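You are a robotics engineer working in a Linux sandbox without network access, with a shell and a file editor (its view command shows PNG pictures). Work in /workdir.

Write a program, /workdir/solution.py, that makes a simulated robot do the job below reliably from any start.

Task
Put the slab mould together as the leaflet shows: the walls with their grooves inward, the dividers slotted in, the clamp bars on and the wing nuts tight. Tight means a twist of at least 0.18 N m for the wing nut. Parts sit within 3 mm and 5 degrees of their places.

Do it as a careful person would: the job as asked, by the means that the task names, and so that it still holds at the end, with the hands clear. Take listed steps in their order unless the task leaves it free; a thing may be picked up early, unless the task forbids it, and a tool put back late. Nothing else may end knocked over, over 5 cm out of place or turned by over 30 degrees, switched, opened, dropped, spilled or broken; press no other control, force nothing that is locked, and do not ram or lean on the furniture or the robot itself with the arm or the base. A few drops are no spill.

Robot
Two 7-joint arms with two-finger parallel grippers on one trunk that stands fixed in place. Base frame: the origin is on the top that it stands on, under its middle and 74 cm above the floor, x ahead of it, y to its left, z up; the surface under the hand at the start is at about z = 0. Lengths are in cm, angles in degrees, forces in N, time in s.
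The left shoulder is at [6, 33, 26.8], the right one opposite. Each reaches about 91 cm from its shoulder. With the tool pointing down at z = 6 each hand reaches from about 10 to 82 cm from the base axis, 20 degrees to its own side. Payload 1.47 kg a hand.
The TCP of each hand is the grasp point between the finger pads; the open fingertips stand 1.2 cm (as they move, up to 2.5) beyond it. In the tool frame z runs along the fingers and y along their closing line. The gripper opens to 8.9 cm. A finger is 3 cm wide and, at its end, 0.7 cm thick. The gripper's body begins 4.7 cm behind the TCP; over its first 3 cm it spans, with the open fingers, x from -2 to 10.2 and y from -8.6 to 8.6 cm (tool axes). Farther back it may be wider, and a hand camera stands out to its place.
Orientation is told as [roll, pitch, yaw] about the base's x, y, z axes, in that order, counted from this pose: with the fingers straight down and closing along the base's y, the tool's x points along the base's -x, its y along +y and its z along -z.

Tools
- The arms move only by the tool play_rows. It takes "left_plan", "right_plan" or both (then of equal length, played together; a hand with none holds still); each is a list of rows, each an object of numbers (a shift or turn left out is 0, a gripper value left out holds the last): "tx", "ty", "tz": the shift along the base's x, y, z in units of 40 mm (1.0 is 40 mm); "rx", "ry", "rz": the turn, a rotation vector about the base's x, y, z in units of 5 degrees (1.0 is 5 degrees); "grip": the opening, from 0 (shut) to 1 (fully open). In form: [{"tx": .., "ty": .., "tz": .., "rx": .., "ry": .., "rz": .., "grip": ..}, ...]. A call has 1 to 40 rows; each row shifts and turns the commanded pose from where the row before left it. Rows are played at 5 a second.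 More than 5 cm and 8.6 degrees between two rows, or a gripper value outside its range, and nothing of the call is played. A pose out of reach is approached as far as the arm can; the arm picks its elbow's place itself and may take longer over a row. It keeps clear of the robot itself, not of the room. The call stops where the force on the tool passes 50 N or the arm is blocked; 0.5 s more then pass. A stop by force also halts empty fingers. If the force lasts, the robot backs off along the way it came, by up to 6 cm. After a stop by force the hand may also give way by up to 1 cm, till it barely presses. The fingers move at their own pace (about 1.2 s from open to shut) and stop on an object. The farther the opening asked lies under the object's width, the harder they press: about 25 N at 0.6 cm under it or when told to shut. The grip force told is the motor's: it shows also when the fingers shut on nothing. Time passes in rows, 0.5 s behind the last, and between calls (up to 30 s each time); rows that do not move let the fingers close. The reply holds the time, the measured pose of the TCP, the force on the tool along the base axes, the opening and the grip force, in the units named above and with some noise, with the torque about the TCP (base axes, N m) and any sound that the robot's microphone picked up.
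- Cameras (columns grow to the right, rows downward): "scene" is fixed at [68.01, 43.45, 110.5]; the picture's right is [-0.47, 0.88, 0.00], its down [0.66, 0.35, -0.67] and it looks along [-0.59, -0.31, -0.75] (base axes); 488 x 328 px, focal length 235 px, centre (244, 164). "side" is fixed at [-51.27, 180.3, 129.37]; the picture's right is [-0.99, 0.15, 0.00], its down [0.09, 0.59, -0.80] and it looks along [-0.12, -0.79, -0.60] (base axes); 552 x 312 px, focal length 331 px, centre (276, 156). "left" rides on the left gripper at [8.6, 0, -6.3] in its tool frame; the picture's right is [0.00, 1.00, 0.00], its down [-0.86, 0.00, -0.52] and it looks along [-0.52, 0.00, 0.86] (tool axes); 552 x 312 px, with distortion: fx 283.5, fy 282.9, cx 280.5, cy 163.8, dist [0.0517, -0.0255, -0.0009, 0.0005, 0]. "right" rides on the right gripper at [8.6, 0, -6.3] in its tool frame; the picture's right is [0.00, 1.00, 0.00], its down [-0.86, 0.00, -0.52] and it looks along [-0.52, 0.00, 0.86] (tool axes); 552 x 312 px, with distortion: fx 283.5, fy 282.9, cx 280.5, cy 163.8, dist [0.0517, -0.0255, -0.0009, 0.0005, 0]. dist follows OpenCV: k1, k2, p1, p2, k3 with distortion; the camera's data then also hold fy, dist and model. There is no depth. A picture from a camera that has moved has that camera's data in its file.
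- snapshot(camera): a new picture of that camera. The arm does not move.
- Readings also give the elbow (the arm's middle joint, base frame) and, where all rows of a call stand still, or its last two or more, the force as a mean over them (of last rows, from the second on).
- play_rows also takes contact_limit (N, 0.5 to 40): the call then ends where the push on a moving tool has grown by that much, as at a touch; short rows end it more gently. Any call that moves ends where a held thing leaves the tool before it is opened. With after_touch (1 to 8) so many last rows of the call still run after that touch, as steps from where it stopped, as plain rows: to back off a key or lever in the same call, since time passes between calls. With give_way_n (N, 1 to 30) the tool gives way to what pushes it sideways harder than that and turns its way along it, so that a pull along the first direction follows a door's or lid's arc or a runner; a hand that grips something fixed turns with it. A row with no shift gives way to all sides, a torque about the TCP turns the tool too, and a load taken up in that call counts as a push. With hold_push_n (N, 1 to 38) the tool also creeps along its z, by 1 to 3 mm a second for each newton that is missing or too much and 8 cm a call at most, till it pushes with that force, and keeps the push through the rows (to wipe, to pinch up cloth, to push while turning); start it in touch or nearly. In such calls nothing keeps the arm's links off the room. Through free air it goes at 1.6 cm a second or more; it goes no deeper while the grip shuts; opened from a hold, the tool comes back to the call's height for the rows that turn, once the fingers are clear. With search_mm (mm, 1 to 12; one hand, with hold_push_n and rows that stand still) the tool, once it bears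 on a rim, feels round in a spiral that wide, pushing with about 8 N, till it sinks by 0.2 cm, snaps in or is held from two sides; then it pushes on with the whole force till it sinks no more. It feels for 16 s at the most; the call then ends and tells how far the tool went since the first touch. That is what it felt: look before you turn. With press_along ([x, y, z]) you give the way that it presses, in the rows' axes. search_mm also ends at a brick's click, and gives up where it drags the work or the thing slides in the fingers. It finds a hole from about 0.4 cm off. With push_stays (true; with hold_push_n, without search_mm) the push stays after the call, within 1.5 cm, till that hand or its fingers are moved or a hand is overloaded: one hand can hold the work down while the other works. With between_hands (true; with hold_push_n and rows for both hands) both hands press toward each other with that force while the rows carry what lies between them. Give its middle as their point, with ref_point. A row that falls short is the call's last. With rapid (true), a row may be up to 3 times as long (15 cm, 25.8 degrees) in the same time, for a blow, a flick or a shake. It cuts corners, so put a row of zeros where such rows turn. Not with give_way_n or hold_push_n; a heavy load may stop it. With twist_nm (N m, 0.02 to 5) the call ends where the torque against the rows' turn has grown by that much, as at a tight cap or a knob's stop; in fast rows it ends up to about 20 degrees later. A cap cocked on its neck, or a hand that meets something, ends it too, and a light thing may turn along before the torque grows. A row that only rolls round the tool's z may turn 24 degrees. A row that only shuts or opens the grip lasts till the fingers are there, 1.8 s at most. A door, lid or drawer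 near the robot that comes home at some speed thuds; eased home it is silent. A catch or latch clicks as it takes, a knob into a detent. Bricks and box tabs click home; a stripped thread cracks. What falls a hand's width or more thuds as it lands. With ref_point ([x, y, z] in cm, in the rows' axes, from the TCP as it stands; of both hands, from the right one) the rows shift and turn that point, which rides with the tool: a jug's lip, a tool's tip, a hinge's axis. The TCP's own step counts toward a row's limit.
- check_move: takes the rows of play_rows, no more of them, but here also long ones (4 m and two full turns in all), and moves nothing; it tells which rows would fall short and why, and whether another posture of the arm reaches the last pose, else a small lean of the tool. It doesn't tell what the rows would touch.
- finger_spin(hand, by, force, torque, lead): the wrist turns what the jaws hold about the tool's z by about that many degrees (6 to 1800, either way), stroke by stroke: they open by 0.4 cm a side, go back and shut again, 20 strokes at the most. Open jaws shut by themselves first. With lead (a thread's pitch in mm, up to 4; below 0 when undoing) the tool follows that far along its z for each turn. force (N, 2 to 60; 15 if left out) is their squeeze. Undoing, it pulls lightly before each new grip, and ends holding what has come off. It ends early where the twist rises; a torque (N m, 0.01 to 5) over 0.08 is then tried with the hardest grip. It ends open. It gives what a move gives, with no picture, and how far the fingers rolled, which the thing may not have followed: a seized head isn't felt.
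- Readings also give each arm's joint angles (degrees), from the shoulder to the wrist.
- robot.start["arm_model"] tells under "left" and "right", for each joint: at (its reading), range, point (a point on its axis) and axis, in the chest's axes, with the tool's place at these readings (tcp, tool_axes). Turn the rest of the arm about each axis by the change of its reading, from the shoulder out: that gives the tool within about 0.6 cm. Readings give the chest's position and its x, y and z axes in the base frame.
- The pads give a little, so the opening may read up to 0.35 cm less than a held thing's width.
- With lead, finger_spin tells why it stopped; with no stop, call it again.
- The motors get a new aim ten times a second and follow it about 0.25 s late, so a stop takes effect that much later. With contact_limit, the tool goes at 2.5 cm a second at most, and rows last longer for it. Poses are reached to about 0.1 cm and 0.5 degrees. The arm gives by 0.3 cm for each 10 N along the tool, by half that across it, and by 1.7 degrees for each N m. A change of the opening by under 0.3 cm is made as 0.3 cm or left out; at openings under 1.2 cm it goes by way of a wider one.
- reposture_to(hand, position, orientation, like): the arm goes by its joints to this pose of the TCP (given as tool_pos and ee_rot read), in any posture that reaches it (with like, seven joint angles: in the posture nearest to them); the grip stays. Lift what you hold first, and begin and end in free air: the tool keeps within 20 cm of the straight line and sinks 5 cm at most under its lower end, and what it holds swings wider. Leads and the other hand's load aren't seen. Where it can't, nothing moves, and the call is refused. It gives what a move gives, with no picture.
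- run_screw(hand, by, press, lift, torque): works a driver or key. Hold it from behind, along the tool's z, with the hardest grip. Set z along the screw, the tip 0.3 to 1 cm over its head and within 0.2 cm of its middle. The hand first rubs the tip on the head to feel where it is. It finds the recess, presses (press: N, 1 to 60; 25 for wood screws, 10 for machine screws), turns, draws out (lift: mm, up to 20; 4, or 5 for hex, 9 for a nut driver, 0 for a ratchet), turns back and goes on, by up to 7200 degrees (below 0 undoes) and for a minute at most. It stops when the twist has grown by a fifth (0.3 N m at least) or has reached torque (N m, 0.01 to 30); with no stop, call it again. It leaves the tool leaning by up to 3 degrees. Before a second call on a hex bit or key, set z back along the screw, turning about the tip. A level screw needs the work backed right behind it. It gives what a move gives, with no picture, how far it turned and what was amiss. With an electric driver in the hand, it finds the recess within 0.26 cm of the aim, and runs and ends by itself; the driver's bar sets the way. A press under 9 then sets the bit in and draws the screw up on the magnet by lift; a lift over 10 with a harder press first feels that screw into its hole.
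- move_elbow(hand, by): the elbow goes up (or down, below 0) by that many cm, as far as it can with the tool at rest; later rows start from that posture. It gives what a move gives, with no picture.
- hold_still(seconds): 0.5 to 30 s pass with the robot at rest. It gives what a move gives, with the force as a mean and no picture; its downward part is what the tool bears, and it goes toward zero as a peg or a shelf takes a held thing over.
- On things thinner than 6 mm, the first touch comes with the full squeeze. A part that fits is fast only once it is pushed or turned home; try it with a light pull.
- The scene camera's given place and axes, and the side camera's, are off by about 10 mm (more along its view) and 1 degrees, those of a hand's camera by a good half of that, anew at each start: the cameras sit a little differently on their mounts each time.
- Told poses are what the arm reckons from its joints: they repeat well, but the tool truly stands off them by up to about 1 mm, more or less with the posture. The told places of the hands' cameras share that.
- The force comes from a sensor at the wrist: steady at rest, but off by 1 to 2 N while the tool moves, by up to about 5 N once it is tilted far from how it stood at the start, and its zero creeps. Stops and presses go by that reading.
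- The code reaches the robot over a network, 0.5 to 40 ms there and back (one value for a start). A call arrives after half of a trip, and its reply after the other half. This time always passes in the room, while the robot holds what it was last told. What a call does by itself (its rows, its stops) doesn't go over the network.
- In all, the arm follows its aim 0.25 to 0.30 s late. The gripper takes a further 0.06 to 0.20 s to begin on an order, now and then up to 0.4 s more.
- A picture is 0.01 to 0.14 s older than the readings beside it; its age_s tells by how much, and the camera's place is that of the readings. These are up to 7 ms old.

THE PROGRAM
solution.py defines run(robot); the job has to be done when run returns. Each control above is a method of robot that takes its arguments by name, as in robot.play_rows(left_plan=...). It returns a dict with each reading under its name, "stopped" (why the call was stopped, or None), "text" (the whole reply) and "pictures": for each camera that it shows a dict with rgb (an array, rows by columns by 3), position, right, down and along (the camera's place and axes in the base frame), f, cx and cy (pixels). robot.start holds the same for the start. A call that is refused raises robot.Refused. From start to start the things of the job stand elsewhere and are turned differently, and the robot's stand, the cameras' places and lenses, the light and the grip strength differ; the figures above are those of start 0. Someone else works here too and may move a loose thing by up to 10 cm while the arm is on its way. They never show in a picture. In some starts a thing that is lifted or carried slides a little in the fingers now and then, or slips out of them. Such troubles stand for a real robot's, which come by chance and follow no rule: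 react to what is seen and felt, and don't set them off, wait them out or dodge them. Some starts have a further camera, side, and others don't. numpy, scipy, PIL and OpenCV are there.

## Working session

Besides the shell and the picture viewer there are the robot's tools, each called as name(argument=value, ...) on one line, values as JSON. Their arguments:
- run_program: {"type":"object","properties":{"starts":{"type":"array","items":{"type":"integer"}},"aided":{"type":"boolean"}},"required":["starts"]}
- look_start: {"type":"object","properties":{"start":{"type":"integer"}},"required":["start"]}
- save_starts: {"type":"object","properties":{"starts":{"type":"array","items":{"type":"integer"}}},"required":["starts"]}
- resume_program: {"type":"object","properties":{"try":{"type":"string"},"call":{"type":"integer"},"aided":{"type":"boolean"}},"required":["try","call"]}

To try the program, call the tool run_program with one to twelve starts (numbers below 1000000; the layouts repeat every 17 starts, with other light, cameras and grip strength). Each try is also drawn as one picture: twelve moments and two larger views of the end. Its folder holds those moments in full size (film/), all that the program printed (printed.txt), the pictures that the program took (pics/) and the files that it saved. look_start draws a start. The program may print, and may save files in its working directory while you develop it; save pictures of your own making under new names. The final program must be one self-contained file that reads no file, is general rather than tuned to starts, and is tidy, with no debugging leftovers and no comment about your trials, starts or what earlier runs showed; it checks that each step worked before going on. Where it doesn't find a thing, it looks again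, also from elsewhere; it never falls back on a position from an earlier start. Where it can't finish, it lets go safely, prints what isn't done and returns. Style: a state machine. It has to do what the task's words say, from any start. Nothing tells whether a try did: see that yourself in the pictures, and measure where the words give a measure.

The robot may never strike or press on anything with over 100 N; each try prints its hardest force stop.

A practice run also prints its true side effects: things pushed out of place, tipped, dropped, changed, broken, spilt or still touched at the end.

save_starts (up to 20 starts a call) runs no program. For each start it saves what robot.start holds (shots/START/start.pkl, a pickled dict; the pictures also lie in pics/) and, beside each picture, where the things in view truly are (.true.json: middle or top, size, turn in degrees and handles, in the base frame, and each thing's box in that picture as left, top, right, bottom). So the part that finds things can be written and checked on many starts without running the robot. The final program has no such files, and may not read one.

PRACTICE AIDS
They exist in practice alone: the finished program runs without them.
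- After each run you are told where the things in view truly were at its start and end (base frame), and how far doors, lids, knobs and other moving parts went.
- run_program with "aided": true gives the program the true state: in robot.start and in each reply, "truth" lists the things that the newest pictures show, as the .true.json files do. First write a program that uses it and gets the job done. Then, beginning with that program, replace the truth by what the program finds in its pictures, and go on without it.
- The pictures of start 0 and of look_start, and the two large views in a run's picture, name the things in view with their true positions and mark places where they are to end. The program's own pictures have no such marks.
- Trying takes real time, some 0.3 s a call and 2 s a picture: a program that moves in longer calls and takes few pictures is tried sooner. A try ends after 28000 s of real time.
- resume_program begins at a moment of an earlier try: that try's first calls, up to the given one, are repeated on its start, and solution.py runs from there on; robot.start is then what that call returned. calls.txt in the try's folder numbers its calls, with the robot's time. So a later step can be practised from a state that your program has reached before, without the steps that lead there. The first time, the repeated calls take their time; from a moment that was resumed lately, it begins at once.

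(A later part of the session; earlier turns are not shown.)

```bash
cd /workdir && sed -n 1,400p src/h_job.py
```

```text
# ---------------------------------------------------------------- the job

OUTLOOKS = ((28, 20, 42), (44, 14, 42), (14, 52, 42))
PECKS = [(0, 0, 0), (0, 0.06, 0), (0, -0.06, 0), (0.07, 0, 0), (-0.07, 0, 0), (0, 0, 0.4), (0, 0, -0.4),
         (0.06, 0.1, 0), (-0.06, -0.1, 0), (-0.12, 0.05, 0), (0.12, -0.05, 0)]
NUT_PECKS = [np.zeros(3)] + [radius * direction(angle) for radius, step in ((0.13, 60), (0.26, 30))
                             for angle in range(90, 450, step)]
NUDGES = [(0, 0), (0.09, 0), (-0.09, 0), (0.17, 0), (-0.17, 0), (0, 0.09), (0, -0.09)]
REACHES = [(0, 0), (0, 0.2), (0, -0.2), (0, 0.4), (0, -0.4), (0.4, 0), (-0.4, 0)]
IN_HAND = (0.3, 0.15, 0.3, 3, 5, 2)
OVER_STUDS = STUD_TOP + 2.5
LOOSENED = 0.9
TIGHT = 0.36  # N m, with a margin for the noise of the reading and for settling
STROKE_END = 195
SLACK = 90  # degrees by which a wing nut first stays short of the bar
AWKWARD = 7  # the cost of a pick that is not tried at once
SETBACKS_PER_PART, SETBACKS_IN_ALL = 16, 60


class Job:
    """The state machine. Each state is a method that returns the next state, or None at the end."""

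    def __init__(self, robot):
        link = Link(robot)
        self.arms = [Arm(link, hand) for hand in HANDS]
        self.room = Room(self.arms)
        self.planner = Planner(self.room)
        self.views, self.bench = [], None
        self.plan = self.goal = self.sought = self.stray = self.leaning = None
        self.resume_at = self.survey
        self.setbacks = self.all_setbacks = self.pushes = 0

    @property
    def mould(self):
        return self.room.mould

    @property
    def hold(self):
        return self.plan.holds[0]

    def nearest_first(self, point):
        return sorted(self.arms, key=lambda arm: np.linalg.norm((point - arm.chain.shoulder)[:2]))

    # ------------------------------------------------------------ finding everything

    def look_around(self):
        """Each hand turns on the spot, high up, to find the base and the leaflet."""
        for arm in self.arms:
            arm.line(arm.pose.at_height(max(38, arm.pose.p[2])))
            spot = arm.pose.p
            if self.setbacks:
                spot = OUTLOOKS[self.setbacks % len(OUTLOOKS)] * np.array([1, np.sign(arm.chain.shoulder[1]), 1])
                self.room.park(self.room.other(arm))
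            azimuth = heading(spot - arm.chain.shoulder)
            rolls = np.linspace(30, 330, 5)[::1 if (arm.pose.yaw + 180 - azimuth) % 360 < 180 else -1]
            arm.reposture(Pose(spot, tool_axes(azimuth + rolls[0])))
            for roll in rolls:
                arm.line(Pose(spot, tool_axes(azimuth + roll)))
                self.views.append(self.room.view(arm))
            arm.straighten()
        base = find_base(self.views)
        if base is None:
            raise Trouble("the base was not found")
        for arm in self.arms:
            white_balance(self.views, base, arm.eye)
        self.note_surroundings(base)
        self.room.mould = Mould(base)
        return self.calibrate

    def note_surroundings(self, base):
        """The leaflet tells how the bench is laid out, and where the wall behind it is."""
        leaflet = find_leaflet(self.views, base)
        if leaflet is None:
            raise Trouble("the leaflet was not found")
        self.room.fixtures = leaflet_boxes(leaflet) + wall_boxes(leaflet)
        self.room.other_work = leaflet_boxes(leaflet, 36, 120)
        self.bench = Pose(base.p, leaflet.R)

    def calibrate(self):
        """Views of the base from all round give its place, and how the cameras sit on the hands."""
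        base = self.mould.base
        middle = base.pose(FLOOR_TOP * Z)
        for arm in self.nearest_first(middle)[::-1]:
            poses = self.room.viewpoints(arm, middle, 30, 5)
            poses += self.room.viewpoints(arm, middle, 25, 2, slants=(0, 15, 45))[::-1]
            self.views += self.room.views_from(arm, poses)
        eyes, trials = [arm.eye for arm in self.arms], []
        for quarter in (0, 90):
            for eye in eyes:
                eye.error = np.zeros(6)
            group = Group([Thing(BASE, base.pose.turned(quarter * Z))], (1, 1, 0.05, 0, 0, 4))
            fit(self.views, [group], eyes=eyes, reaches=(12, 9) + COARSE)
            trials.append((group.quality, group.things[0].pose, [eye.error for eye in eyes]))
        quality, base.pose, errors = max(trials, key=lambda trial: trial[0])
        log('  calibrate', [t[0] for t in trials], base.pose.p, base.pose.yaw, errors)
        if quality < 0.6:
            raise Trouble("the base's outline does not fit the pictures")
        for eye, error in zip(eyes, errors):
            eye.error = error
            white_balance(self.views, base.pose, eye)
        self.note_surroundings(base.pose.at_height(0))
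        return self.survey

    def look_over(self, spots, distance, count, screens=Boxes()):
        """Views of spots, past some screens, each by the nearer arm that can see it."""
        plans = {arm: [] for arm in self.arms}
        for spot in spots:
            wanted = count
            for arm in self.nearest_first(spot):
                poses = self.room.viewpoints(arm, spot, distance, wanted, screens) if wanted else []
                plans[arm] += poses
                wanted -= len(poses)
        return [view for arm, poses in plans.items() for view in self.room.views_from(arm, poses)]

    def survey(self):
        """Finds the parts in their holders and the wing nuts on the bench."""
        room, base = self.room, self.mould.base
        self.views += self.look_over(self.bench([(x, 3, 3) for x in (-36, -22, 22, 36)]), 30, 2)
        for kinds, count in (([LONG_WALL], 2), ([SHORT_WALL], 2), ([ONE_SLOT, TWO_SLOT], 3), ([BAR], 2)):
            frame = self.bench.at_height(base.pose.p[2] + HOLDER_TOP)
            room.loose += find_standing(self.views, kinds, frame, (56, 28), room.things, count)
        groups = [Group([base], (1, 1, 0.1, 0, 0, 4))] + [Group([thing], LOOSE) for thing in room.loose]
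        fit(self.views, groups, eyes=[arm.eye for arm in self.arms], reaches=(5,) + FINE)
        self.mould.level = base.pose.p[2]
        for kinds, width, rim in (((LONG_WALL, SHORT_WALL), 20.0, 2.5), ((ONE_SLOT, TWO_SLOT), 21.5, 1.75)):
            parts = [thing for thing in room.loose if thing.kind in kinds]
            if parts:
                holder = Holder(parts, self.bench, width, rim)
                room.fixtures += holder.boxes
                room.free_spots += holder.free_spots
                room.other_work += holder.beyond if ONE_SLOT in kinds else Boxes()
        room.loose += find_nuts(self.views, brass_spots(self.views, self.bench, (65, 50), (0.9,), room.things), room.things)
        log('  eyes', [a.eye.error for a in self.arms], [round(g.quality, 2) for g in groups], 'base', base.pose.p, base.pose.yaw)
        log(*['  found %s %s %.1f\n' % (t.kind.name, t.middle, t.pose.yaw) for t in room.loose])
        self.setbacks = 0
        return self.make_room

    def make_room(self):
        """Where a place lies too near a shoulder for either hand, draws the empty base a little way on by a rail."""
        self.resume_at = self.make_room if self.setbacks < 3 else self.choose
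        base, shift = self.mould.base, self.planner.best_slide()
        log('  slide', shift)
        holds = [hold for hold in self.planner.picks(base, RAIL_GRIPS)
                 if self.room.effort(hold.arm, (base.pose @ hold.grip.pose).moved(shift), 1, base) < math.inf]
        if not shift.any() or not holds:
            return self.choose
        arm, grip = holds[0].arm, holds[0].grip
        self.room.park(self.room.other(arm))
        arm.set_opening(grip.opening)
        self.room.go(arm, (base.pose @ grip.pose).raised(8))
        arm.straighten()
        self.mould.measure([self.room.view(arm)], self.room.things)
        goal = base.pose @ grip.pose
        arm.line(goal.raised(1.5))
        arm.feel(goal.p - arm.pose.p)
        if arm.pose.p[2] > goal.p[2] + 0.3 or not grip.fits(arm.shut()):
            log('  rail', arm.pose.gap(goal), arm.opening, arm.wrench())
            self.planner.failed_picks.append(goal)
            arm.release(grip.opening)
            raise Trouble("the fingers missed the base's rail")
        start, self.resume_at = arm.pose.p, self.choose
        arm.feel(shift, limit=25, step=0.3)
        log('  slid', arm.pose.p - start, arm.wrench())
        self.mould.move_to(base.pose.moved((arm.pose.p - start) * [1, 1, 0]))
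        arm.release(grip.opening)
        self.mould.measure([self.room.view(arm)], self.room.things)
        return self.choose

    def find_mould(self):
        """Looks for the mould anew, from all sides."""
        base = self.mould.base.pose
        for arm in self.arms:
            self.room.back_out(arm)
        views = self.look_over([base(FLOOR_TOP * Z)], 36, 5)
        found = find_base(views)
        if found is None:
            raise MouldMoved("the mould was not found")
        self.mould.move_to(flat(*found.p[:2], base.p[2], base.yaw + wrap(found.yaw - base.yaw, 90)))
        self.mould.measure(views, self.room.things, 1.5)
        return self.regroup

    def find(self, views, kind, point, radius):
        """Adds a part that the views show near a point to those known; tells whether there was one."""
        if kind is NUT:
            found = self.nuts_near(views, point, radius)
        else:
            targets = [self.mould.target(place) for place in self.mould.open_places() if place.kind is kind]
            found = find_stray(views, kind, point, radius, self.room.things, self.room.fixtures, targets)
        log('  find', kind.name, point, [(t.middle, t.pose.R[2]) for t in found])
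        self.room.loose += found
        self.stray = min(found, key=lambda thing: np.linalg.norm(thing.middle - point), default=None)
        return bool(found)

    def nuts_near(self, views, point, radius):
        """The wing nuts near a point; where the views leave doubt, the likeliest spots get a closer look."""
        things = self.room.things
        spots = brass_spots(views, flat(*point[:2]), (radius, radius), (0.9, 3.2, 8.5), things)
        found = find_nuts(views, spots, things)
        if found and len(found[0].views) > 2:
            return found
        for spot in [nut.middle for nut in found] or spots[:2]:
            close = self.look_over([spot], 22, 3, joined(thing.boxes for thing in things))
            if nuts := find_nuts(views + close, [spot], things):
                return nuts
        return found

    def search_near(self):
        """Looks from all sides where a part was last known to be, and then round that spot."""
        kind, spot = self.sought[0], np.r_[self.sought[1][:2], 2.0]
        views = self.look_over([spot], 28, 4)
        self.mould.in_doubt |= kind is not NUT
        if not self.find(views, kind, spot, 15):
            views += self.look_over([spot + 17 * direction(angle) for angle in range(0, 360, 90)], 30, 2)
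            self.find(views, kind, spot, 30)
        return self.choose

    def search_wide(self):
        """Looks over the whole bench, spot by spot, for a part of the kind that is wanted next."""
        kind = self.mould.open_places()[0].kind
        spots = self.bench([(x, y, 2) for x in (0, -28, 28, -52, 52) for y in (4, -20)])
        for spot in spots:
            if self.find(self.look_over([spot], 32, 3), kind, spot, 20):
                return self.choose
        print(f"No {kind.name} was found.")
        return self.give_up

    # ------------------------------------------------------------ fetching a part

    def choose(self):
        """Chooses the next part, its place, the hands and the grips; a part that had strayed goes first."""
        places, self.resume_at = self.mould.open_places(), self.choose
        if self.mould.in_doubt:
            return self.check_mould
        if not places:
            return self.tighten if self.mould.untried else self.finish
        things = [thing for thing in self.room.loose if thing.kind is places[0].kind]
        if not things:
            return self.search_wide
        for place, thing in itertools.product(places, things):
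            if self.mould.contains(place, thing):
                return self.adopt(place, thing)
        self.plan = self.best_plan(places, things)
        if not self.plan:
            self.room.loose.remove(things[0])
            raise Missing(f"no way was found to fetch a {things[0].kind.name}", things[0].kind, things[0].middle)
        log('  plan', self.plan.thing.kind.name, self.plan.thing.middle, [(h.arm.hand, h.grip.pose.p, h.grip.pose.R[:, 2], round(h.cost, 1), h.place and h.place.pose.p, h.turn) for h in self.plan.holds], [m.p for m in self.plan.meetings], self.plan.spot and self.plan.spot.p)
        return self.hover

    def best_plan(self, places, things):
        """The plan for one of the things, or None. A stray goes first, and is pushed free if it is hard to get at."""
        planner = self.planner
        if self.stray in things:
            plan = planner.by_caution(planner.plan, places, [self.stray])
            if not plan or not plan.holds[0].place and plan.holds[0].cost > AWKWARD + 1.5 * self.pushes:
                plan = planner.by_caution(planner.push_free, self.stray) or plan
            if plan:
                return plan
        return planner.by_caution(planner.plan, places, things)

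    def adopt(self, place, thing):
        """Goes on with a part that has slipped into its place."""
        if thing.kind is not NUT:
            self.room.loose.remove(thing)
            place.thing = Thing(place.kind, self.mould.target(place))
            return self.choose
        thing.pose = flat(*self.mould.target(place).p[:2], self.mould.base.pose.p[2] + THREAD_TOP, thing.pose.yaw)
        self.reach_nut(place, thing)
        self.room.loose.remove(thing)
        thing.pose = self.target.at_height(self.target.p[2] + self.nut_gap() - 0.1).turned(-self.swept(thing.pose.yaw) * Z)
        self.hold.arm.set_opening(STROKE_OPENING)
        return self.run_down

    def hover(self):
        """Looks at the part from just above; if it has moved, the plan is made anew.

        A stray that has been found time and again is trusted, even if it is badly seen from there.
        """
        thing, arm, grip = self.plan.thing, self.hold.arm, self.hold.grip
        pose, stance = thing.pose, thing.stance
        self.room.park(self.room.other(arm))
        arm.set_opening(grip.opening)
        self.room.go(arm, (pose @ grip.pose).backed(7))
        arm.straighten()
        if not relocate(thing, self.room.view(arm), self.room.things) and (thing is not self.stray or self.setbacks < 3):
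            self.room.loose.remove(thing)
            raise Missing(f"the {thing.kind.name} is not where it was", thing.kind, thing.middle)
        self.goal = thing.stance @ stance.inv() @ pose @ grip.pose
        shift, turn = pose.gap(thing.pose)
        log('  relocated', thing.middle, shift, turn)
        return self.choose if np.linalg.norm(shift) > 1 or np.linalg.norm(turn) > 15 else self.reach_down

    def reach_down(self):
        """Feels down to the part; after a touch just short of the goal, the fingertips keep room to shut above that."""
        arm, grip, along = self.hold.arm, self.hold.grip, self.goal.R[:, 2]
        arm.line(self.goal.backed(3.5))
        touched = arm.feel(self.goal.p + 0.3 * grip.low * along - arm.pose.p, step=0.3)
        log('  down', touched, arm.pose.gap(self.goal))
        if touched and (self.goal.p - arm.pose.p) @ along > 0.5:
            arm.release(grip.opening)
            raise Trouble(f"the fingers met something at the {self.plan.thing.kind.name}")
        if touched and grip.low:
            arm.feel(0.45 * along, limit=2.5, step=0.06)
            log('  again', arm.pose.gap(self.goal), arm.read('contact_force'))
        if touched:
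            room = finger_reach(grip.width) - finger_reach(grip.opening) + (0 if grip.low else 0.12)
            arm.play([row(-room * along), row()])
        return self.pick_up if self.plan.push is None else self.push_part

    def push_part(self):
        """Pushes a part that is hard to get at a little way on, or drags it by a light pressure from above."""
        thing, arm = self.plan.thing, self.hold.arm
        self.room.loose.remove(thing)
        self.pushes += 1
        if self.hold.grip.low:
            arm.feel(-Z, limit=2.5, step=0.1)
            arm.play([row()] * 3 + rows_between(arm.pose, arm.pose.moved(self.plan.push), 0.3), hold_push_n=4)
        else:
            arm.feel(self.plan.push, limit=5, step=0.25)
        log('  pushed', self.hold.grip.low, self.plan.push, arm.pose.p - self.goal.p, arm.read('contact_force'), said(arm.link.reading['text']))
        clear = arm.pose.moved(0.8 * Z if self.hold.grip.low else -0.5 * unit(self.plan.push))
        arm.follow([clear, clear.backed(8)])
        raise Missing(f"the {thing.kind.name} had to be pushed free", thing.kind, thing.middle + self.plan.push)

    def pick_up(self):
        """Shuts the fingers on the part and lifts it."""
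        thing, arm, grip = self.plan.thing, self.hold.arm, self.hold.grip
        width = arm.shut()
        log('  gripped', width, grip.width, arm.pose.gap(self.goal))
        self.room.loose.remove(thing)
        if not (grip.fits(width) or self.plan.spot and 0.2 < width < grip.width):
            arm.release(grip.opening)
            raise Missing(f"the fingers missed the {thing.kind.name}", thing.kind, thing.middle)
        arm.take(thing)
        self.pushes = 0
        arm.play([row(0.5 * Z), row()])
        if arm.feel(1.6 * Z, limit=10, step=0.4):
            arm.release(grip.opening)
            raise Missing(f"the {thing.kind.name} did not come free", thing.kind, thing.middle)
        arm.line(self.room.within_reach(arm, arm.pose.raised(5)))
        return self.size_up if grip.askew and thing.kind is not NUT else self.carry

    def size_up(self):
        """Sees how far a part that was taken askew has turned between the pads, and plans the rest of its way anew."""
        arm, grip, thing = self.hold.arm, self.hold.grip, self.plan.thing
        view, pads = self.room.view(arm), arm.pose.backed(-2)
        groups = [Group([Thing(thing.kind, arm.load.pose.turned(roll * pads.R[:, 0], pads.p))], IN_HAND, pads)
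                  for roll in range(-28, 29, 7)]
        for group in groups:
            fit([view], [group], reaches=(5,) + FINE)
        best = max(groups, key=lambda group: group.quality + group.ends_quality / 2)
        log('  size up', [(round(g.quality, 2), round(g.ends_quality, 2), (arm.pose.inv() @ g.things[0].pose).R[1].round(2)) for g in groups], grip.pose.inv().R[1])
        if best.found:
            arm.held.pose = arm.pose.inv() @ best.things[0].pose
        grip.pose = arm.held.pose.inv()
        puts = self.planner.puts(self.mould.open_places())
        plans = (way(thing, puts, [self.hold]) for way in (self.planner.pass_once, self.planner.pass_twice))
        self.plan = next(filter(None, plans), self.plan)
        return self.carry

    def carry(self):
        if len(self.plan.holds) > 1:
            return self.hand_over
        return self.lay_down if self.plan.spot else self.set_level

    def hand_over(self):
        """The other hand takes the part in free air."""
        giving, taking = self.plan.holds[:2]
        giver, taker = giving.arm, taking.arm
        self.room.park(taker)
        self.room.go(giver, giver.holding(self.plan.meetings[0]))
        giver.straighten()
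        taker.set_opening(taking.grip.opening)
        self.room.go(taker, (giver.load.pose @ taking.grip.pose).backed(7))
        load = giver.load
        refit(load, [self.room.view(giver), self.room.view(taker)], IN_HAND, giver.pose.backed(-2))
        giver.held.pose = giver.pose.inv() @ load.pose
        if not self.reach_for(giver, taker, taking.grip):
            self.plan.misses += 1
            if self.plan.misses > 1:
                self.plan_to_lay_down()
            raise Trouble(f"the {taker.hand} hand could not take the {load.kind.name}")
        self.plan.misses = 0
        taker.take(Thing(load.kind, giver.load.pose @ taking.grip.symmetry))
        taking.grip = taking.grip.mirrored(taking.grip.symmetry)
        del self.plan.holds[0], self.plan.meetings[0]
        giver.release(giving.grip.opening)
        self.room.park(giver)
        return self.carry

    @staticmethod
    def reach_for(giver, taker, grip):
        """Feels in with open fingers, a little to one side after each bump; tells whether they got the part."""
        for aside in REACHES:
            giver.check_hold()
            goal = giver.load.pose @ grip.pose @ Pose(np.r_[aside, 0])
            taker.line(goal.backed(3.5))
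            taker.feel(goal.p - taker.pose.p, limit=2.5, step=0.25)
            log('  reach', aside, taker.pose.gap(goal))
```

```bash
cd /workdir && cat off.py t61.py && cat src/d_parts.py | sed -n 1,182p
```

```text
import sys,json,glob,os,pickle,time
exec(open('/workdir/tmp/lib.py').read())
log=print
from montage import montage
np.set_printoptions(precision=3,suppress=True,linewidth=200)
CAM=Pose([8.64,0,-6.24],np.c_[[0,1,0],[-.8552,0,-.5182],[-.5182,0,.8552]])
def load_view(png,eye,opening=8.87):
    j=json.load(open(png[:-4]+'.json')); j['rgb']=cv2.imread(png)[...,::-1].copy()
    v=View(j,eye,Boxes()); v.robot_boxes=gripper_boxes(opening).placed(v.told@CAM.inv()).grown(.2); v.name=os.path.basename(png); return v
def draw(v,things,k=2,reach=1.5,gamma=.8,others=()):
    im=cv2.resize(((v.rgb[...,::-1]/255.)**gamma*255).astype(np.uint8),None,fx=k,fy=k,interpolation=cv2.INTER_CUBIC)
    c=v.colours()
    for t in things:
        m=Match(v,c,t,joined(o.boxes for o in list(things)+list(others) if o is not t).grown(.15),reach)
        for p,h in zip(v.project(m.points),m.hits):
            cv2.circle(im,tuple(((p+.5)*k-.5).round().astype(int)),1 if k>2 else 0,(0,255,0) if h else (0,0,255),-1)
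    return im
def edge_report(views,thing,others=()):
    """mean outward offset in cm for every straight edge"""
    o=thing.outline(); key=np.round(np.c_[o.outward,(o.points*o.outward).sum(1),o.points[:,2]],2); acc={}
    for v in views:
        m=Match(v,v.colours(),thing,joined(x.boxes for x in others if x is not thing).grown(.15),2)
        rate=(m.pull*(o.outward[m.index]@thing.pose.R.T)).sum(1)
        for i,d,r,s in zip(m.index,m.offset,rate,m.strength):
            if s>3: acc.setdefault(tuple(key[i]),[]).append((d/r,d))
    for k,a in sorted(acc.items()):
        a=np.array(a)
        if len(a)>8: print('  n',np.array(k[:2]),'at',k[3],'z',k[4],'N',len(a),'cm %.3f px %.2f mad %.2f'%(np.median(a[:,0]),np.median(a[:,1]),np.median(abs(a[:,1]-np.median(a[:,1])))))
class FakeRobot:
    def __init__(s,start): s.start=start
def load_shots(path,eyes=None):
    D=pickle.load(open(path,'rb')); link=Link(FakeRobot(D['start'])); arms=[Arm(link,h) for h in HANDS]
    eyes=eyes or {h:Eye() for h in HANDS}; V=[]
    for s in D['shots']:
        link.reading.update(s['reading']); a=arms[HANDS.index(s['hand'])]; o=arms[1-HANDS.index(s['hand'])]
        fingers=finger_boxes(a.opening)
        v=View(s['picture'],eyes[s['hand']],TRUNK+o.boxes()+a.pedestal+fingers.placed(a.pose).grown(.15)); v.hand=s['hand']; v.truth=s['reading'].get('truth',[]); v.tag=s.get('tag'); v.tool=a.pose; V.append(v)
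    return V,eyes,arms,D
def gray(a,k=1):
    lo,hi=np.percentile(a,[.2,99.9]); im=np.clip((a-lo)/(hi-lo),0,1)*255
    return cv2.resize(cv2.cvtColor(im.astype(np.uint8),cv2.COLOR_GRAY2BGR),None,fx=k,fy=k)
def all_truth(V):
    T=[]
    for v in V:
        for t in v.truth:
            if not any(t['name']==u['name'] and np.allclose(t['centre'],u['centre'],atol=.3) for u in T): T.append(t)
    return T
import base64,zlib,io
def state_of(run,call,link=None):
    S=pickle.load(open(f'runs/{run}/states.pkl','rb'))
    class U(pickle.Unpickler):
        def persistent_load(s,k): return link if k=='link' else None if k=='view' else globals()[k]
    return U(io.BytesIO(zlib.decompress(base64.b64decode(S[call])))).load()[0]
def load_run(run,call):
    job=state_of(run,call); V,eyes,arms,D=load_shots(f'runs/{run}/shots.pkl',{a.hand:a.eye for a in job.arms})
    for a in job.arms: a.link=arms[0].link
    return V,job

def job_at(run,call):
    D=pickle.load(open(f'runs/{run}/shots.pkl','rb')); link=Link(FakeRobot(D['start'])); job=state_of(run,call,link)
    link.reading.update(getattr(job,'reading',{})); upgrade(job); return job
def put(arm,pose,opening=None):
    r=arm.link.reading; r[arm.hand+'_tool_pos']=pose.p; r[arm.hand+'_ee_rot']=Rotation.from_matrix(pose.R@TOOL_DOWN).as_euler('xyz',degrees=True); r[arm.hand+'_joint angles']=arm.chain.solve(pose,True)
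    if opening is not None: r[arm.hand+'_gripper_width']=opening

def upgrade(job):
    room=job.room
    room.__dict__.setdefault('chance',np.random.default_rng(0)); room.__dict__.setdefault('cautious',True)
    for a in job.arms: a.__dict__.setdefault('balked',False); a.__dict__.setdefault('wary',False); c=functools.partial(Boxes.column,*a.chain.shoulder[:2]); a.stem=c(6.4,0,1.5)+c(5,0,33)
    m=room.mould
    if m:
        m.__dict__.setdefault('untried',[m.steps[-1][c] for c in (0,3,1,2)]*2)
        for p in m.places: p.home=THREAD_TOP if p.kind is NUT else p.pose.p[2]
    job.__dict__.setdefault('resume_at',job.choose); job.__dict__.setdefault('pushes',0)
    if job.plan: job.plan.__dict__.setdefault('troubles',0)
    if m:
        m.__dict__.setdefault('in_doubt',False)
        for p in m.places: p.__dict__.setdefault('rightings',0); p.__dict__.setdefault('spoilt',False)
    if job.plan: job.plan.__dict__.setdefault('misses',0); job.plan.__dict__.setdefault('push',None)
    if m:
        for p,q in zip(m.places,[q for s in leaflet_steps() for q in s]): p.rests=q.rests
    if 'other_work' not in room.__dict__:
        f=room.fixtures; foot=Pose(f.centres[2],f.axes[2])@Pose((0,-29.75,-75))
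        room.fixtures=leaflet_boxes(foot)+wall_boxes(foot)+Boxes(f.centres[3:],f.axes[3:],f.halves[3:]); room.other_work=leaflet_boxes(foot,36,120)
        parts=[t for t in room.loose if t.kind in (ONE_SLOT,TWO_SLOT)]
        if parts: room.other_work+=Holder(parts,job.bench,21.5,1.75).beyond
from off import *
import off
off.log=lambda *a:None
for run,call in (('033_start71',649),('033_start71',697),('033_start74',None),('033_start81',None),('033_start84',431)):
    calls=[int(l.split()[3]) for l in open(f'runs/{run}/out.txt') if l.startswith('== choose')]
    job=job_at(run,call or calls[-1]); t=job.stray; b=job.mould.base.pose
    if t not in job.room.loose: job.room.loose.append(t)
    job.setbacks=1; job.planner.failed_picks=[]
    t0=time.time(); p=job.planner.any_picks(t); print(run,call or calls[-1],b.local(t.middle),[round(h.cost,1) for h in p[:5]],round(time.time()-t0))
    t0=time.time(); p=job.best_plan(job.mould.open_places(),[t])
    print('   ',p and ([(h.arm.hand,round(h.cost,1),round(h.grip.width,2),round(h.grip.opening,2),h.grip.low,b.local((t.pose@h.grip.pose)(2.47*Z)),(t.pose@h.grip.pose).R[:,2]) for h in p.holds],p.spot and p.spot.p,None if p.push is None else p.push@b.R),round(time.time()-t0))


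# ---------------------------------------------------------------- the parts

PLATE_TOP = 2.0
FLOOR_TOP = 2.6
RIM = 7.0
STUD_TOP = 9.4
THREAD_TOP = 8.8
THREAD_PITCH = 0.1
STUDS = [(x, y) for x in (9.0, -9.0) for y in (11.0, -11.0)]
RAIL_AT, RAIL_WIDTH = 9.845, 0.76
HOLDER_TOP = 0.8
GROOVE_DEPTH = 0.4
CELL = 2.87

# Mixes of red, green and blue in which a top face is brighter than what lies beside it.
WHITE_TINT = np.array([0.0, 0.3, 1.0])
WOOD_TINT = np.array([1.0, 0.0, -0.6])
BLUE_TINT = np.array([-1.2, 1.0, 0.7])
RED_TINT = np.array([1.0, -1.0, 0.0])


def sides_of(corners):
    return zip(corners, corners[1:] + corners[:1])


def rectangle(x0, x1, y0, y1):
    return [(x0, y0), (x1, y0), (x1, y1), (x0, y1)]


class Outline:
    """Points along the edges of faces that are level in a frame.

    Each face is (corners anticlockwise, z, depth of its flank, tint, radius of its edges).
    The gaps are points at which a groove or a slot breaks the faces.
    """

    def __init__(self, faces, frame=Pose(), gaps=()):
        samples = []
        for corners, z, *looks in faces:
            for start, end in sides_of(corners):
                start, end = frame(np.r_[start, z]), frame(np.r_[end, z])
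                length, along = np.linalg.norm(end - start), unit(end - start)
                count = max(1, round(length / (0.06 if length < 1.5 else 0.15 if length < 3 else 0.25)))
                for at in (np.arange(count) + 0.5) * length / count:
                    samples.append((start + at * along, along, min(at, length - at), *looks))
        self.points, self.along, self.inset, self.depth, self.tint, self.radius = map(np.array, zip(*samples))
        self.normal = frame.R[:, 2]
        self.gaps = frame(np.reshape(gaps, (-1, 3)))
        self.outward = np.cross(self.along, self.normal)

    def seen_from(self, eye):
        """Where the rounded edges show to an eye."""
        rays = eye - self.points
        angle = np.minimum(np.arctan2(rays @ self.normal, -(rays * self.outward).sum(1)), 1.15)[:, None]
        return self.points - self.radius[:, None] * ((1 - np.sin(angle)) * self.outward
                                                     + (1 - np.cos(angle)) * self.normal)


def prism(loops, thickness, tint, frame, gaps=(), radius=0.07):
    """Outlines of the four long sides of a flat shape, whose loops lie in a frame's middle plane."""
    half, outlines = max(y for _, y in loops[0]), []
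    for _ in range(2):
        outlines.append(Outline([(loop, thickness / 2, thickness, tint, radius) for loop in loops], frame,
                                [(x, y, thickness / 2) for x, y in gaps]))
        runs = [rectangle(end[0], start[0], -thickness / 2, thickness / 2)
                for start, end in sides_of(loops[0]) if start[1] == end[1] == half]
        outlines.append(Outline([(run, half, 2 * half, tint, radius) for run in runs], frame @ Pose(R=spin(-90 * X)),
                                [(x, share * thickness, half) for x, y in gaps if y > 0 for share in (-0.2, 0.2)]))
        loops = [[(x, -y) for x, y in loop[::-1]] for loop in loops]
        gaps = [(x, -y) for x, y in gaps]
        frame = frame @ Pose(R=spin(180 * X))
    return outlines


def notched(length, width, thickness, notches, depth, tint, frame):
    """Outlines of a block with notches, given as (place, width), in its +y side."""
    top = width / 2
    corners = [(-length / 2, top), (-length / 2, -top), (length / 2, -top), (length / 2, top)]
    for place, gap in sorted(notches, reverse=True):
        high, low = place + gap / 2, place - gap / 2
        corners += [(high, top), (high, top - depth), (low, top - depth), (low, top)]
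    gaps = [(place, top - share * depth) for place, _ in notches for share in (0.4, 0.6)]
    return prism([corners], thickness, tint, frame, gaps)


class Kind:
    """The shape of a part: x along its length, z up, the origin in the middle of its foot."""

    def __init__(self, name, size, outlines, half_turns=(), boxes=None, grooves=()):
        self.name, self.outlines, self.grooves = name, outlines, grooves
        self.size = np.array(size, float)
        self.length, self.width, self.height = size
        self.middle = self.height / 2 * Z
        self.boxes = boxes or Boxes(self.middle, np.eye(3), self.size / 2)
        self.symmetries = [Pose()] + [Pose().turned(180 * axis, self.middle) for axis in half_turns]


def wall(name, length, grooves):
    """A wall whose grooves face its +y."""
    outlines = notched(length, 1.2, 5.0, grooves, GROOVE_DEPTH, WOOD_TINT, Pose(2.5 * Z))
    return Kind(name, (length, 1.2, 5.0), outlines, [Y],
                grooves=[(place, 0.6 - GROOVE_DEPTH, 0) for place, _ in grooves])


def divider(name, length, slots, slots_face):
    frame = Pose(2.2 * Z, spin(90 * slots_face * X))
    outlines = notched(length, 4.4, 0.4, [(place, 0.52) for place in slots], 2.2, BLUE_TINT, frame)
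    return Kind(name, (length, 0.4, 4.4), outlines, [Z])


def clamp_bar():
    holes = [[(x + 0.39 * math.cos(a), -0.39 * math.sin(a)) for a in np.arange(12) * math.pi / 6] for x in (-11, 11)]
    shape = rectangle(-12.2, 12.2, -1.1, 1.1)
    return Kind("clamp bar", (24.4, 2.2, 1.2), prism([shape] + holes, 1.2, RED_TINT, Pose(0.6 * Z)), [X, Y, Z])


def wing_nut():
    boxes = Boxes.spanning((-0.8, 0.8, -0.75, 0.75, 0, 1.1), (-1.77, 1.77, -0.18, 0.18, 0.5, 2.1))
    return Kind("wing nut", (3.54, 0.37, 2.1), [], [Z], boxes)


def nut_pieces():
    """Corners of a wing nut's hub and of its two wings."""
    wing = [(0.75, 0.3), (1.2, 0.3), (1.72, 0.62), (1.76, 1.85), (1.5, 2.1), (1.0, 2.1), (0.85, 1.9), (0.6, 1.1)]
    hub = [radius * direction(angle) + z * Z for radius, z in ((0.87, 0), (0.6, 1.1)) for angle in range(0, 360, 45)]
    return np.array([hub] + [[(side * x, y, z) for x, z in wing for y in (0.16, -0.16)] for side in (1, -1)])


def mould_base():
    ledges = [(-7.475, 7.475, y - RAIL_WIDTH / 2, y + RAIL_WIDTH / 2) for y in (-RAIL_AT, RAIL_AT)]
    ledges += [(x - 0.44, x + 0.44, y - 0.98, y + 0.98) for x in (-11.315, 11.315) for y in (-8.8, 8.8)]
    levels = [((-12.165, 12.165, -12.36, 12.36), 0.0, PLATE_TOP, WOOD_TINT, 0.15),
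              ((-8.345, 8.345, -8.145, 8.145), PLATE_TOP, FLOOR_TOP, WHITE_TINT, 0.07)]
    levels += [(ledge, PLATE_TOP, PLATE_TOP + 0.8, WOOD_TINT, 0.07) for ledge in ledges]
    spans = [span + (low, high) for span, low, high, _, _ in levels]
    spans += [(x - 0.3, x + 0.3, y - 0.3, y + 0.3, PLATE_TOP, STUD_TOP) for x, y in STUDS]
    faces = [(rectangle(*span), high, high - low, tint, radius) for span, low, high, tint, radius in levels]
    return Kind("base", (24.4, 24.8, PLATE_TOP), [Outline(faces)], [Z], Boxes.spanning(*spans))


BASE = mould_base()
LONG_WALL = wall("long wall", 21.6, [(-9.0, 1.32), (-CELL, 0.52), (CELL, 0.52), (9.0, 1.32)])
SHORT_WALL = wall("short wall", 17.08, [(0.0, 0.52)])
TWO_SLOT = divider("two-slot divider", 17.48, [-CELL, CELL], 1)
ONE_SLOT = divider("one-slot divider", 17.08, [0.0], -1)
BAR = clamp_bar()
NUT = wing_nut()
NUT_PIECES = nut_pieces()
NUT_POINTS = np.array([(a + b) / 2 for piece in NUT_PIECES for a, b in itertools.combinations_with_replacement(piece, 2)])


class Thing:
    """A part, where it is, and the views in which it was found there."""

    def __init__(self, kind, pose):
        self.kind, self.pose = kind, pose
        self.views = []

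    def relabel(self, axes=np.diag(Z)):
        """Of the poses that look the same, takes the one nearest to given axes, or else the most upright one."""
        poses = [self.pose @ symmetry for symmetry in self.kind.symmetries]
        self.pose = max(poses, key=lambda pose: round((pose.R * axes).sum(), 3))

    @property
    def stance(self):
        """The level frame in the part's middle."""
        return flat(*self.middle, self.pose.yaw)

    @property
    def boxes(self):
        return self.kind.boxes.placed(self.pose)

    @property
    def middle(self):
        return self.pose(self.kind.middle)

    def outline(self, eye=None):
        """The outline of the side that faces up, and toward an eye if there is one."""
        facing = Z if eye is None else Z + unit(eye - self.middle)
        return max(self.kind.outlines, key=lambda outline: facing @ self.pose.R @ outline.normal)
```

```bash
cd /workdir && sed -n 400,781p src/h_job.py
```

```text
            log('  reach', aside, taker.pose.gap(goal))
            if np.linalg.norm(goal.p - taker.pose.p) < 0.3 and grip.fits(taker.shut()):
                log('  taken', taker.opening, taker.wrench())
                return True
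            taker.release(grip.opening)
        return False

    def plan_to_lay_down(self):
        """Changes the plan: the part goes to a free spot, or else straight down."""
        arm, thing = self.hold.arm, self.plan.thing
        spot = self.planner.laying_pose(arm, thing)
        if spot is None:
            spot, around = arm.pose, self.room.scene()
            while arm.hand_boxes.placed(spot).distance(around) > 0.6:
                spot = spot.raised(-0.5)
        self.plan = Plan(thing, [self.hold], spot=spot)

    def lay_down(self):
        """Lays the part on a free spot, to be fetched from there."""
        arm = self.hold.arm
        self.room.park(self.room.other(arm))
        self.room.go(arm, self.plan.spot.raised(6))
        arm.feel(-8 * Z, limit=2.0, step=0.25)
        self.sought = arm.load.kind, arm.load.middle
        self.setbacks += 1
        arm.release(arm.opening + 2)
        return self.search_near if self.setbacks <= SETBACKS_PER_PART else self.give_up

    # ------------------------------------------------------------ putting it in its place

    @property
    def target(self):
        return self.mould.target(self.hold.place, self.hold.turn)

    @property
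    def foot(self):
        """Height of the held part's foot over the base's."""
        return self.hold.arm.load.pose.p[2] - self.mould.base.pose.p[2]

    def aim(self, height, aside=(0, 0, 0)):
        """The tool's pose that holds the part over its place, with its foot at a height; aside is x, y and yaw."""
        part = self.target.at_height(self.mould.base.pose.p[2] + height) @ flat(aside[0], aside[1], 0, aside[2])
        return self.hold.arm.holding(part)

    def rest(self):
        """The first rest on which the hand can set its part down, as the part's pose there."""
        arm, base, margin = self.hold.arm, self.mould.base.pose, self.room.joint_margin - 2
        hand, obstacles = gripper_boxes(self.hold.grip.width + LOOSENED), self.room.obstacles(arm)
        rests = [flat(*base((x, y, z)), self.target.yaw + turn) for x, y, z, turn in self.hold.place.rests]
        return max(rests, key=lambda rest: min(0.25, *(self.room.gap(arm, arm.holding(via), hand, obstacles, margin)
                                                       for via in (rest, rest.at_height(OVER_STUDS)))))

    def set_level(self):
        """Sets the part down on a rest for a moment, which tells its height in the fingers.

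        If it has slid, or has not gone in before, the fingers let it stand level there and take it anew.
        """
        arm, grip, kind = self.hold.arm, self.hold.grip, self.hold.place.kind
        self.room.park(self.room.other(arm))
        self.room.go(arm, arm.holding(self.rest().at_height(OVER_STUDS)))
        arm.straighten()
        self.mould.measure([self.room.view(arm)], self.room.things + [arm.load])
        rest = self.rest()
        self.room.go(arm, arm.holding(rest.at_height(OVER_STUDS)))
        arm.line(arm.holding(rest.raised(2.8)))
        touched = arm.feel(-3.8 * Z, limit=3 if kind is NUT else 6, step=0.12)
        excess = arm.load.pose.p[2] - rest.p[2]
        log('  rest', touched, self.mould.base.pose.local(rest.p), round(excess, 3), arm.wrench())
        if not touched or excess > 2.5:
            raise Trouble(f"the {kind.name} did not meet the mould as it should")
        standing = flat(*arm.load.pose.p[:2], rest.p[2], arm.load.pose.yaw)
        if abs(excess) > (0.3 if kind is NUT else 0.15) or self.plan.misses:
            arm.set_opening(grip.width + LOOSENED)
            arm.feel((standing @ grip.pose).p - arm.pose.p)
            log('  anew', arm.pose.gap(standing @ grip.pose))
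            if not grip.fits(arm.shut()):
                arm.release(grip.opening)
                raise Missing(f"the fingers lost the {kind.name} on the mould", kind, rest.p)
        arm.take(Thing(kind, standing))
        arm.line(arm.pose.raised(OVER_STUDS - rest.p[2]))
        return self.line_up

    def line_up(self):
        """Brings the part just over its place, by views that show both."""
        arm, place = self.hold.arm, self.hold.place
        self.room.go(arm, self.aim(OVER_STUDS))
        arm.straighten()
        arm.line(self.aim(place.entry + 0.8))
        seen = False
        for _ in range(2):
            arm.settle(self.aim(place.entry + 0.5))
            seen = self.measure(0.09 if seen else 0.5)
            log('  line up', arm.pose.gap(self.aim(place.entry + 0.5)))
        return self.seat

    def measure(self, doubt):
        """One view shows both the held part and the mould; tells whether the part was made out."""
        arm = self.hold.arm
        view, load = self.room.view(arm), arm.load
        seen = load.kind is NUT or refit(load, [view], (doubt, 0.1, 0, 0, 0, 0.3), Pose(arm.pose.p, load.pose.R))
        arm.held.pose = arm.pose.inv() @ load.pose
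        self.mould.measure([view], self.room.things + [load], 0.15)
        return seen

    def seat(self):
        """Lowers the part very gently, a little to one side each time that it stands on a rim.

        After a miss the tries are spread more widely; a wing nut that misses again is laid down and taken anew.
        """
        arm, place, misses = self.hold.arm, self.hold.place, self.plan.misses
        pecks, limit = (NUT_PECKS, 2.0) if place.kind is NUT else (PECKS, 1.0)
        if misses:
            spread = (1 + misses / 2) * np.array([0.17, 0.17, 0] if place.kind is NUT else [0.08, 0.08, 0.3])
            pecks = pecks[:1] + list(spread * self.room.chance.normal(size=(14, 3)))
        above = place.entry + (0.45 if place.kind is NUT else 0.3)
        for aside in pecks:
            arm.settle(self.aim(above, aside))
            log('   peck', np.round(aside, 2), self.target.local(arm.load.pose.p), round(wrap(arm.load.pose.yaw - self.target.yaw), 2))
            arm.feel((place.entry - 0.45 - self.foot) * Z, limit=limit, step=0.06)
            log('     at', round(self.foot - place.entry, 2), self.target.local(arm.load.pose.p))
            excess = self.foot - place.entry
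            if excess < -0.3 and self.press_home():
                self.plan.thing.pose = self.target.at_height(self.mould.base.pose.p[2] + place.home)
                return self.run_down if place.kind is NUT else self.let_go
            if place.kind is NUT and excess > 0.15:  # it has slid down between the pads
                arm.held.pose = arm.pose.inv() @ arm.load.pose.raised(-excess)
            arm.play(rows_between(arm.pose, arm.pose.raised(above - self.foot), 0.5))
            if excess < -0.3 or excess > 0.2 and place.kind is not NUT:
                break
        self.plan.misses += 1
        if place.kind is NUT and misses:
            self.plan_to_lay_down()
        raise Trouble(f"the {place.kind.name} did not go in")

    def press_home(self):
        """Slides the part down in its guides, with a nudge where it catches; tells whether it is far enough in."""
        arm, place = self.hold.arm, self.hold.place
        axes, last = self.target.R[:, :2], np.zeros(2)
        for nudge in np.array(NUDGES):
            if nudge.any():
                arm.play([row(0.25 * Z), row(axes @ (nudge - last))])
                last = nudge
            arm.feel((place.home - 0.3 - self.foot) * Z, limit=4.5)
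            log('   pressed', nudge, round(self.foot - place.home, 2), [w @ self.target.R for w in arm.wrench()])
            if self.foot < place.home + 0.15:
                return True
        arm.play([row(-axes @ last)])
        return self.foot < place.home + max(0.36, 0.25 * (place.entry - place.home))

    def let_go(self):
        """Lets go of the part, and presses both its ends down."""
        arm, place, grip = self.hold.arm, self.hold.place, self.hold.grip
        place.thing, self.resume_at = Thing(place.kind, self.target), self.check_part
        arm.set_opening(grip.opening)
        arm.line(arm.pose.raised(5))
        far = -np.sign(grip.pose.p[0]) * place.kind.length * np.array([0.3, 0.15, 0])
        excess = [self.press(place.thing, spots, 12) for spots in (far, -far)]
        if abs(excess[0]) > 0.3:
            excess[0] = self.press(place.thing, far, 12)
        if np.abs(excess).max() > 0.3:
            place.thing, self.resume_at = None, self.choose
            raise Missing(f"the {place.kind.name} is not down in its place", place.kind, self.target.p)
        return self.check_part

    def check_part(self):
        """Checks from above that the part is in its place."""
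        arm, place = self.hold.arm, self.hold.place
        self.resume_at = self.choose
        self.room.go(arm, (place.thing.pose @ self.hold.grip.pose).backed(7))
        arm.set_opening(FULL_OPEN)
        if not self.mould.measure([self.room.view(arm)], self.room.things):
            self.setbacks = 0
        log(*['     %s %s %.2f\n' % (p.kind.name, (self.mould.base.pose.inv() @ p.thing.pose).p - p.pose.p, wrap((self.mould.base.pose.inv() @ p.thing.pose).yaw - p.pose.yaw, 180)) for p in self.mould.places if p.thing])
        return self.choose

    def check_mould(self):
        """Looks at the mould from all sides. A long wall astray is righted; any other part is put in anew if it can be."""
        mould = self.mould
        astray = mould.measure(self.look_over([mould.base.pose(FLOOR_TOP * Z)], 28, 4), self.room.things)
        self.leaning = next((place for place in astray if place.kind is LONG_WALL and place.rightings < 3), None)
        if self.leaning:
            return self.right_wall
        mould.in_doubt = False
        for place in filter(mould.is_open_to, astray):
            place.thing = None
            raise Missing(f"a {place.kind.name} does not sit in its place", place.kind, mould.target(place).p)
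        for place in astray:
            place.spoilt = True
        return self.choose

    def right_wall(self):
        """Sets open fingers astride a long wall that may lean, and eases it upright from either side."""
        self.leaning.rightings += 1
        wall = self.leaning.thing
        wall.pose = self.mould.target(self.leaning)
        for hold in self.planner.by_caution(self.planner.picks, wall, RIGHTING_GRIPS)[:1]:
            arm, astride = hold.arm, wall.pose @ hold.grip.pose
            self.room.park(self.room.other(arm))
            arm.set_opening(hold.grip.opening)
            self.room.go(arm, astride.raised(5))
            if not arm.feel(astride.p - arm.pose.p, step=0.3):
                for side in (-1, 1):
                    shift = side * (arm.opening - wall.kind.width) / 2 * wall.pose.R[:, 1]
                    arm.feel(astride.p + shift - arm.pose.p, limit=6)
                    log('  righting', wall.pose.local(arm.pose.p), shift @ wall.pose.R, arm.read('contact_force'))
                arm.line(astride)
            arm.line(astride.raised(5))
        return self.check_mould

    def press(self, thing, spots, force):
        """Presses on a part with shut fingers, at the first spot in reach; returns by how much it stands too high."""
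        arm, start = self.hold.arm, self.hold.arm.pose
        tips = [Pose(thing.pose((spot, 0, thing.kind.height)), start.R) for spot in spots]
        tools = [tip.backed(finger_reach(0)).raised(1.5 * abs(start.R[2, 0])) for tip in tips]
        hand, obstacles = gripper_boxes(0), self.room.obstacles(arm)
        tool = next((tool for tool in tools if self.room.gap(arm, tool.raised(1), hand, obstacles, 4) > 0.5), tools[-1])
        arm.shut()
        arm.follow([tool.at_height(start.p[2]), tool.raised(1.6)])
        arm.feel(-2.4 * Z, limit=force, step=0.2)
        excess = arm.pose.p[2] - tool.p[2]
        log('  press', thing.kind.name, thing.pose.local(tool.p), round(excess, 3), arm.read('contact_force'))
        arm.line(tool.at_height(start.p[2]), step=1.0)
        return excess

    # ------------------------------------------------------------ the wing nuts

    def reach_nut(self, place, nut):
        """Brings open fingers down round a wing nut that is on its stud."""
        puts = self.planner.by_caution(self.planner.puts, [place], nut)
        if not puts:
            raise Trouble("no hand can turn the wing nut")
        self.plan = Plan(nut, puts[:1])
        arm = self.hold.arm
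        self.room.park(self.room.other(arm))
        arm.set_opening(STROKE_OPENING)
        self.room.go(arm, self.stroke_pose.raised(STROKE_LIFT))
        arm.straighten()
        self.mould.measure([self.room.view(arm)], self.room.things)
        arm.line(self.stroke_pose.raised(1.5))
        if arm.feel(self.stroke_pose.p - arm.pose.p, step=0.3):
            raise Trouble("the fingers met something at the wing nut")

    def swept(self, yaw):
        """How many degrees into a stroke a wing nut's yaw lies."""
        return wrap(self.target.yaw - yaw - 100) + 100

    @property
    def stroke_pose(self):
        """The tool's pose on the wing nut, as early in a stroke as its wings allow."""
        nut = self.plan.thing.pose
        angle = wrap(self.swept(nut.yaw) - 80, 180) + 80
        return self.target.at_height(nut.p[2] + 0.1).turned(-angle * Z) @ self.hold.grip.pose

    def regrip(self):
        """Opens the fingers, rolls back and takes the wings anew."""
        arm, start = self.hold.arm, self.stroke_pose
        arm.held = None
        back = self.swept(arm.pose.yaw + 180) - self.swept(start.yaw + 180)
        arm.play([row(opening=STROKE_OPENING)] + roll_rows(back, 22.5))
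        arm.play(rows_between(arm.pose, start) + [row(opening=0)])
        log('  regrip', round(self.swept(start.yaw + 180)), arm.opening, arm.pose.gap(start), arm.read('contact_force'), arm.link.reading['clock'])
        if not self.hold.grip.fits(arm.opening):
            arm.release(STROKE_OPENING, STROKE_LIFT)
            self.hold.place.thing = None
            raise Missing("the fingers missed the wing nut on its stud", NUT, start.p)

    def turn_nut(self, angle, step, **limit):
        """Screws the wing nut on by an angle, or to the end of the stroke; tells whether it was stopped early."""
        arm, nut = self.hold.arm, self.plan.thing
        if arm.held or arm.opening > 1 or self.swept(arm.pose.yaw + 180) > STROKE_END - 15:
            self.regrip()
        before = self.swept(arm.pose.yaw + 180)
        stopped = arm.play(roll_rows(-min(angle, STROKE_END - before), step), **limit)
        turned = self.swept(arm.pose.yaw + 180) - before
        nut.pose = flat(*self.target.p[:2], nut.pose.p[2] - THREAD_PITCH * turned / 360, arm.pose.yaw + 180)
        log('   turned', round(turned, 1), bool(stopped), 'deg %.0f' % ((self.target.p[2] - nut.pose.p[2]) * 3600), arm.read('contact_force'), arm.read('wrist_torque'), arm.opening, said(arm.link.reading['text']))
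        return stopped is not None

    def nut_gap(self):
        """How far the wing nut is over the bar, as a touch on its wings tells."""
        self.hold.arm.release(STROKE_OPENING, 3)
        return self.press(Thing(NUT, self.target), [0], 3)

    def run_down(self):
        """Spins the wing nut down to just over the bar, for one tight nut alone would tip the bar up."""
        nut, place = self.plan.thing, self.hold.place
        for _ in range(16):
            left = (nut.pose.p[2] - self.target.p[2]) / THREAD_PITCH * 360 - SLACK
            if left < 10 or self.turn_nut(left, 22.5, twist_nm=0.2):
                break
        if abs(self.nut_gap()) > 0.3:
            raise Missing("the wing nut has not gone down its stud", NUT, nut.middle)
        place.thing, self.setbacks = nut, 0
        self.mould.in_doubt |= not self.mould.open_places()
        return self.choose

    def tighten(self):
        """Turns the next wing nut till it meets the bar, then step by step till it bears the twist of a tight one."""
        place = self.mould.untried[0]
        self.reach_nut(place, place.thing)
        arm = self.hold.arm
        idle = arm.twist(2)
        for _ in range(6):
            if self.turn_nut(180, 5, twist_nm=0.15):
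                break
        for _ in range(40):
            self.turn_nut(4, 2)
            twist = arm.read("wrist_torque")[2] - idle
            twist = arm.twist(6) - idle if twist > TIGHT - 0.12 else twist
            log('    twist', round(twist, 3), round(idle, 3))
            if twist > TIGHT:
                arm.release(STROKE_OPENING, STROKE_LIFT)
                del self.mould.untried[0]
                self.setbacks = 0
                return self.choose
        arm.release(STROKE_OPENING, STROKE_LIFT)
        raise Trouble("the wing nut does not get tight")

    # ------------------------------------------------------------ setbacks and the end

    def setback(self, state, trouble):
        """The state to go on with after a trouble."""
        print(f"Setback: {trouble}.")
        self.setbacks += 1
        self.all_setbacks += 1
        if state in (self.give_up, self.finish):
            return self.finish if state == self.give_up else None
        if self.setbacks > SETBACKS_PER_PART or self.all_setbacks > SETBACKS_IN_ALL:
            return self.give_up
        if state in (self.look_around, self.calibrate):
            return self.look_around
        if isinstance(trouble, MouldMoved) or state == self.find_mould:
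            return self.find_mould
        if state in (self.hover, self.reach_down, self.push_part, self.pick_up):
            self.planner.failed_picks.append(self.plan.thing.pose @ self.hold.grip.pose)
        if isinstance(trouble, Missing):
            self.sought = trouble.kind, trouble.point
            return self.search_near
        if any(arm.held for arm in self.arms):
            self.plan.troubles += 1
            if self.plan.troubles > 3 or isinstance(trouble, Turned) and not self.plan.spot:
                self.plan_to_lay_down()
        return self.regroup

    def regroup(self):
        """Lifts the hands clear, and takes the job up again."""
        for arm in self.arms:
            self.room.back_out(arm)
        return self.carry if any(arm.held for arm in self.arms) else self.resume_at

    def give_up(self):
        """Lays down what a hand still holds."""
        for arm in self.arms:
            if arm.held:
                with contextlib.suppress(Trouble):
                    self.plan_to_lay_down()
                    self.lay_down()
            if arm.held:
                arm.feel(-arm.pose.p[2] * Z, step=0.3)
                arm.release(arm.opening + 1.5)
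        return self.finish

    def finish(self):
        """Takes the hands away, and tells what isn't done."""
        places = self.mould.places if self.mould else [place for step in leaflet_steps() for place in step]
        left = [place.kind.name for place in places if not place.thing or place.spoilt]
        left += ["tightening the wing nuts"] if not self.mould or self.mould.untried else []
        print("Not done: " + ", ".join(left) + "." if left else "The mould is put together.")
        for arm in self.arms:
            with contextlib.suppress(Trouble):
                self.room.park(arm)
        return None


def run(robot):
    job = Job(robot)
    state = job.look_around
    while state:
        try:
            state = state()
        except (Trouble, ValueError, cv2.error) as trouble:
            state = job.setback(state, trouble)
```

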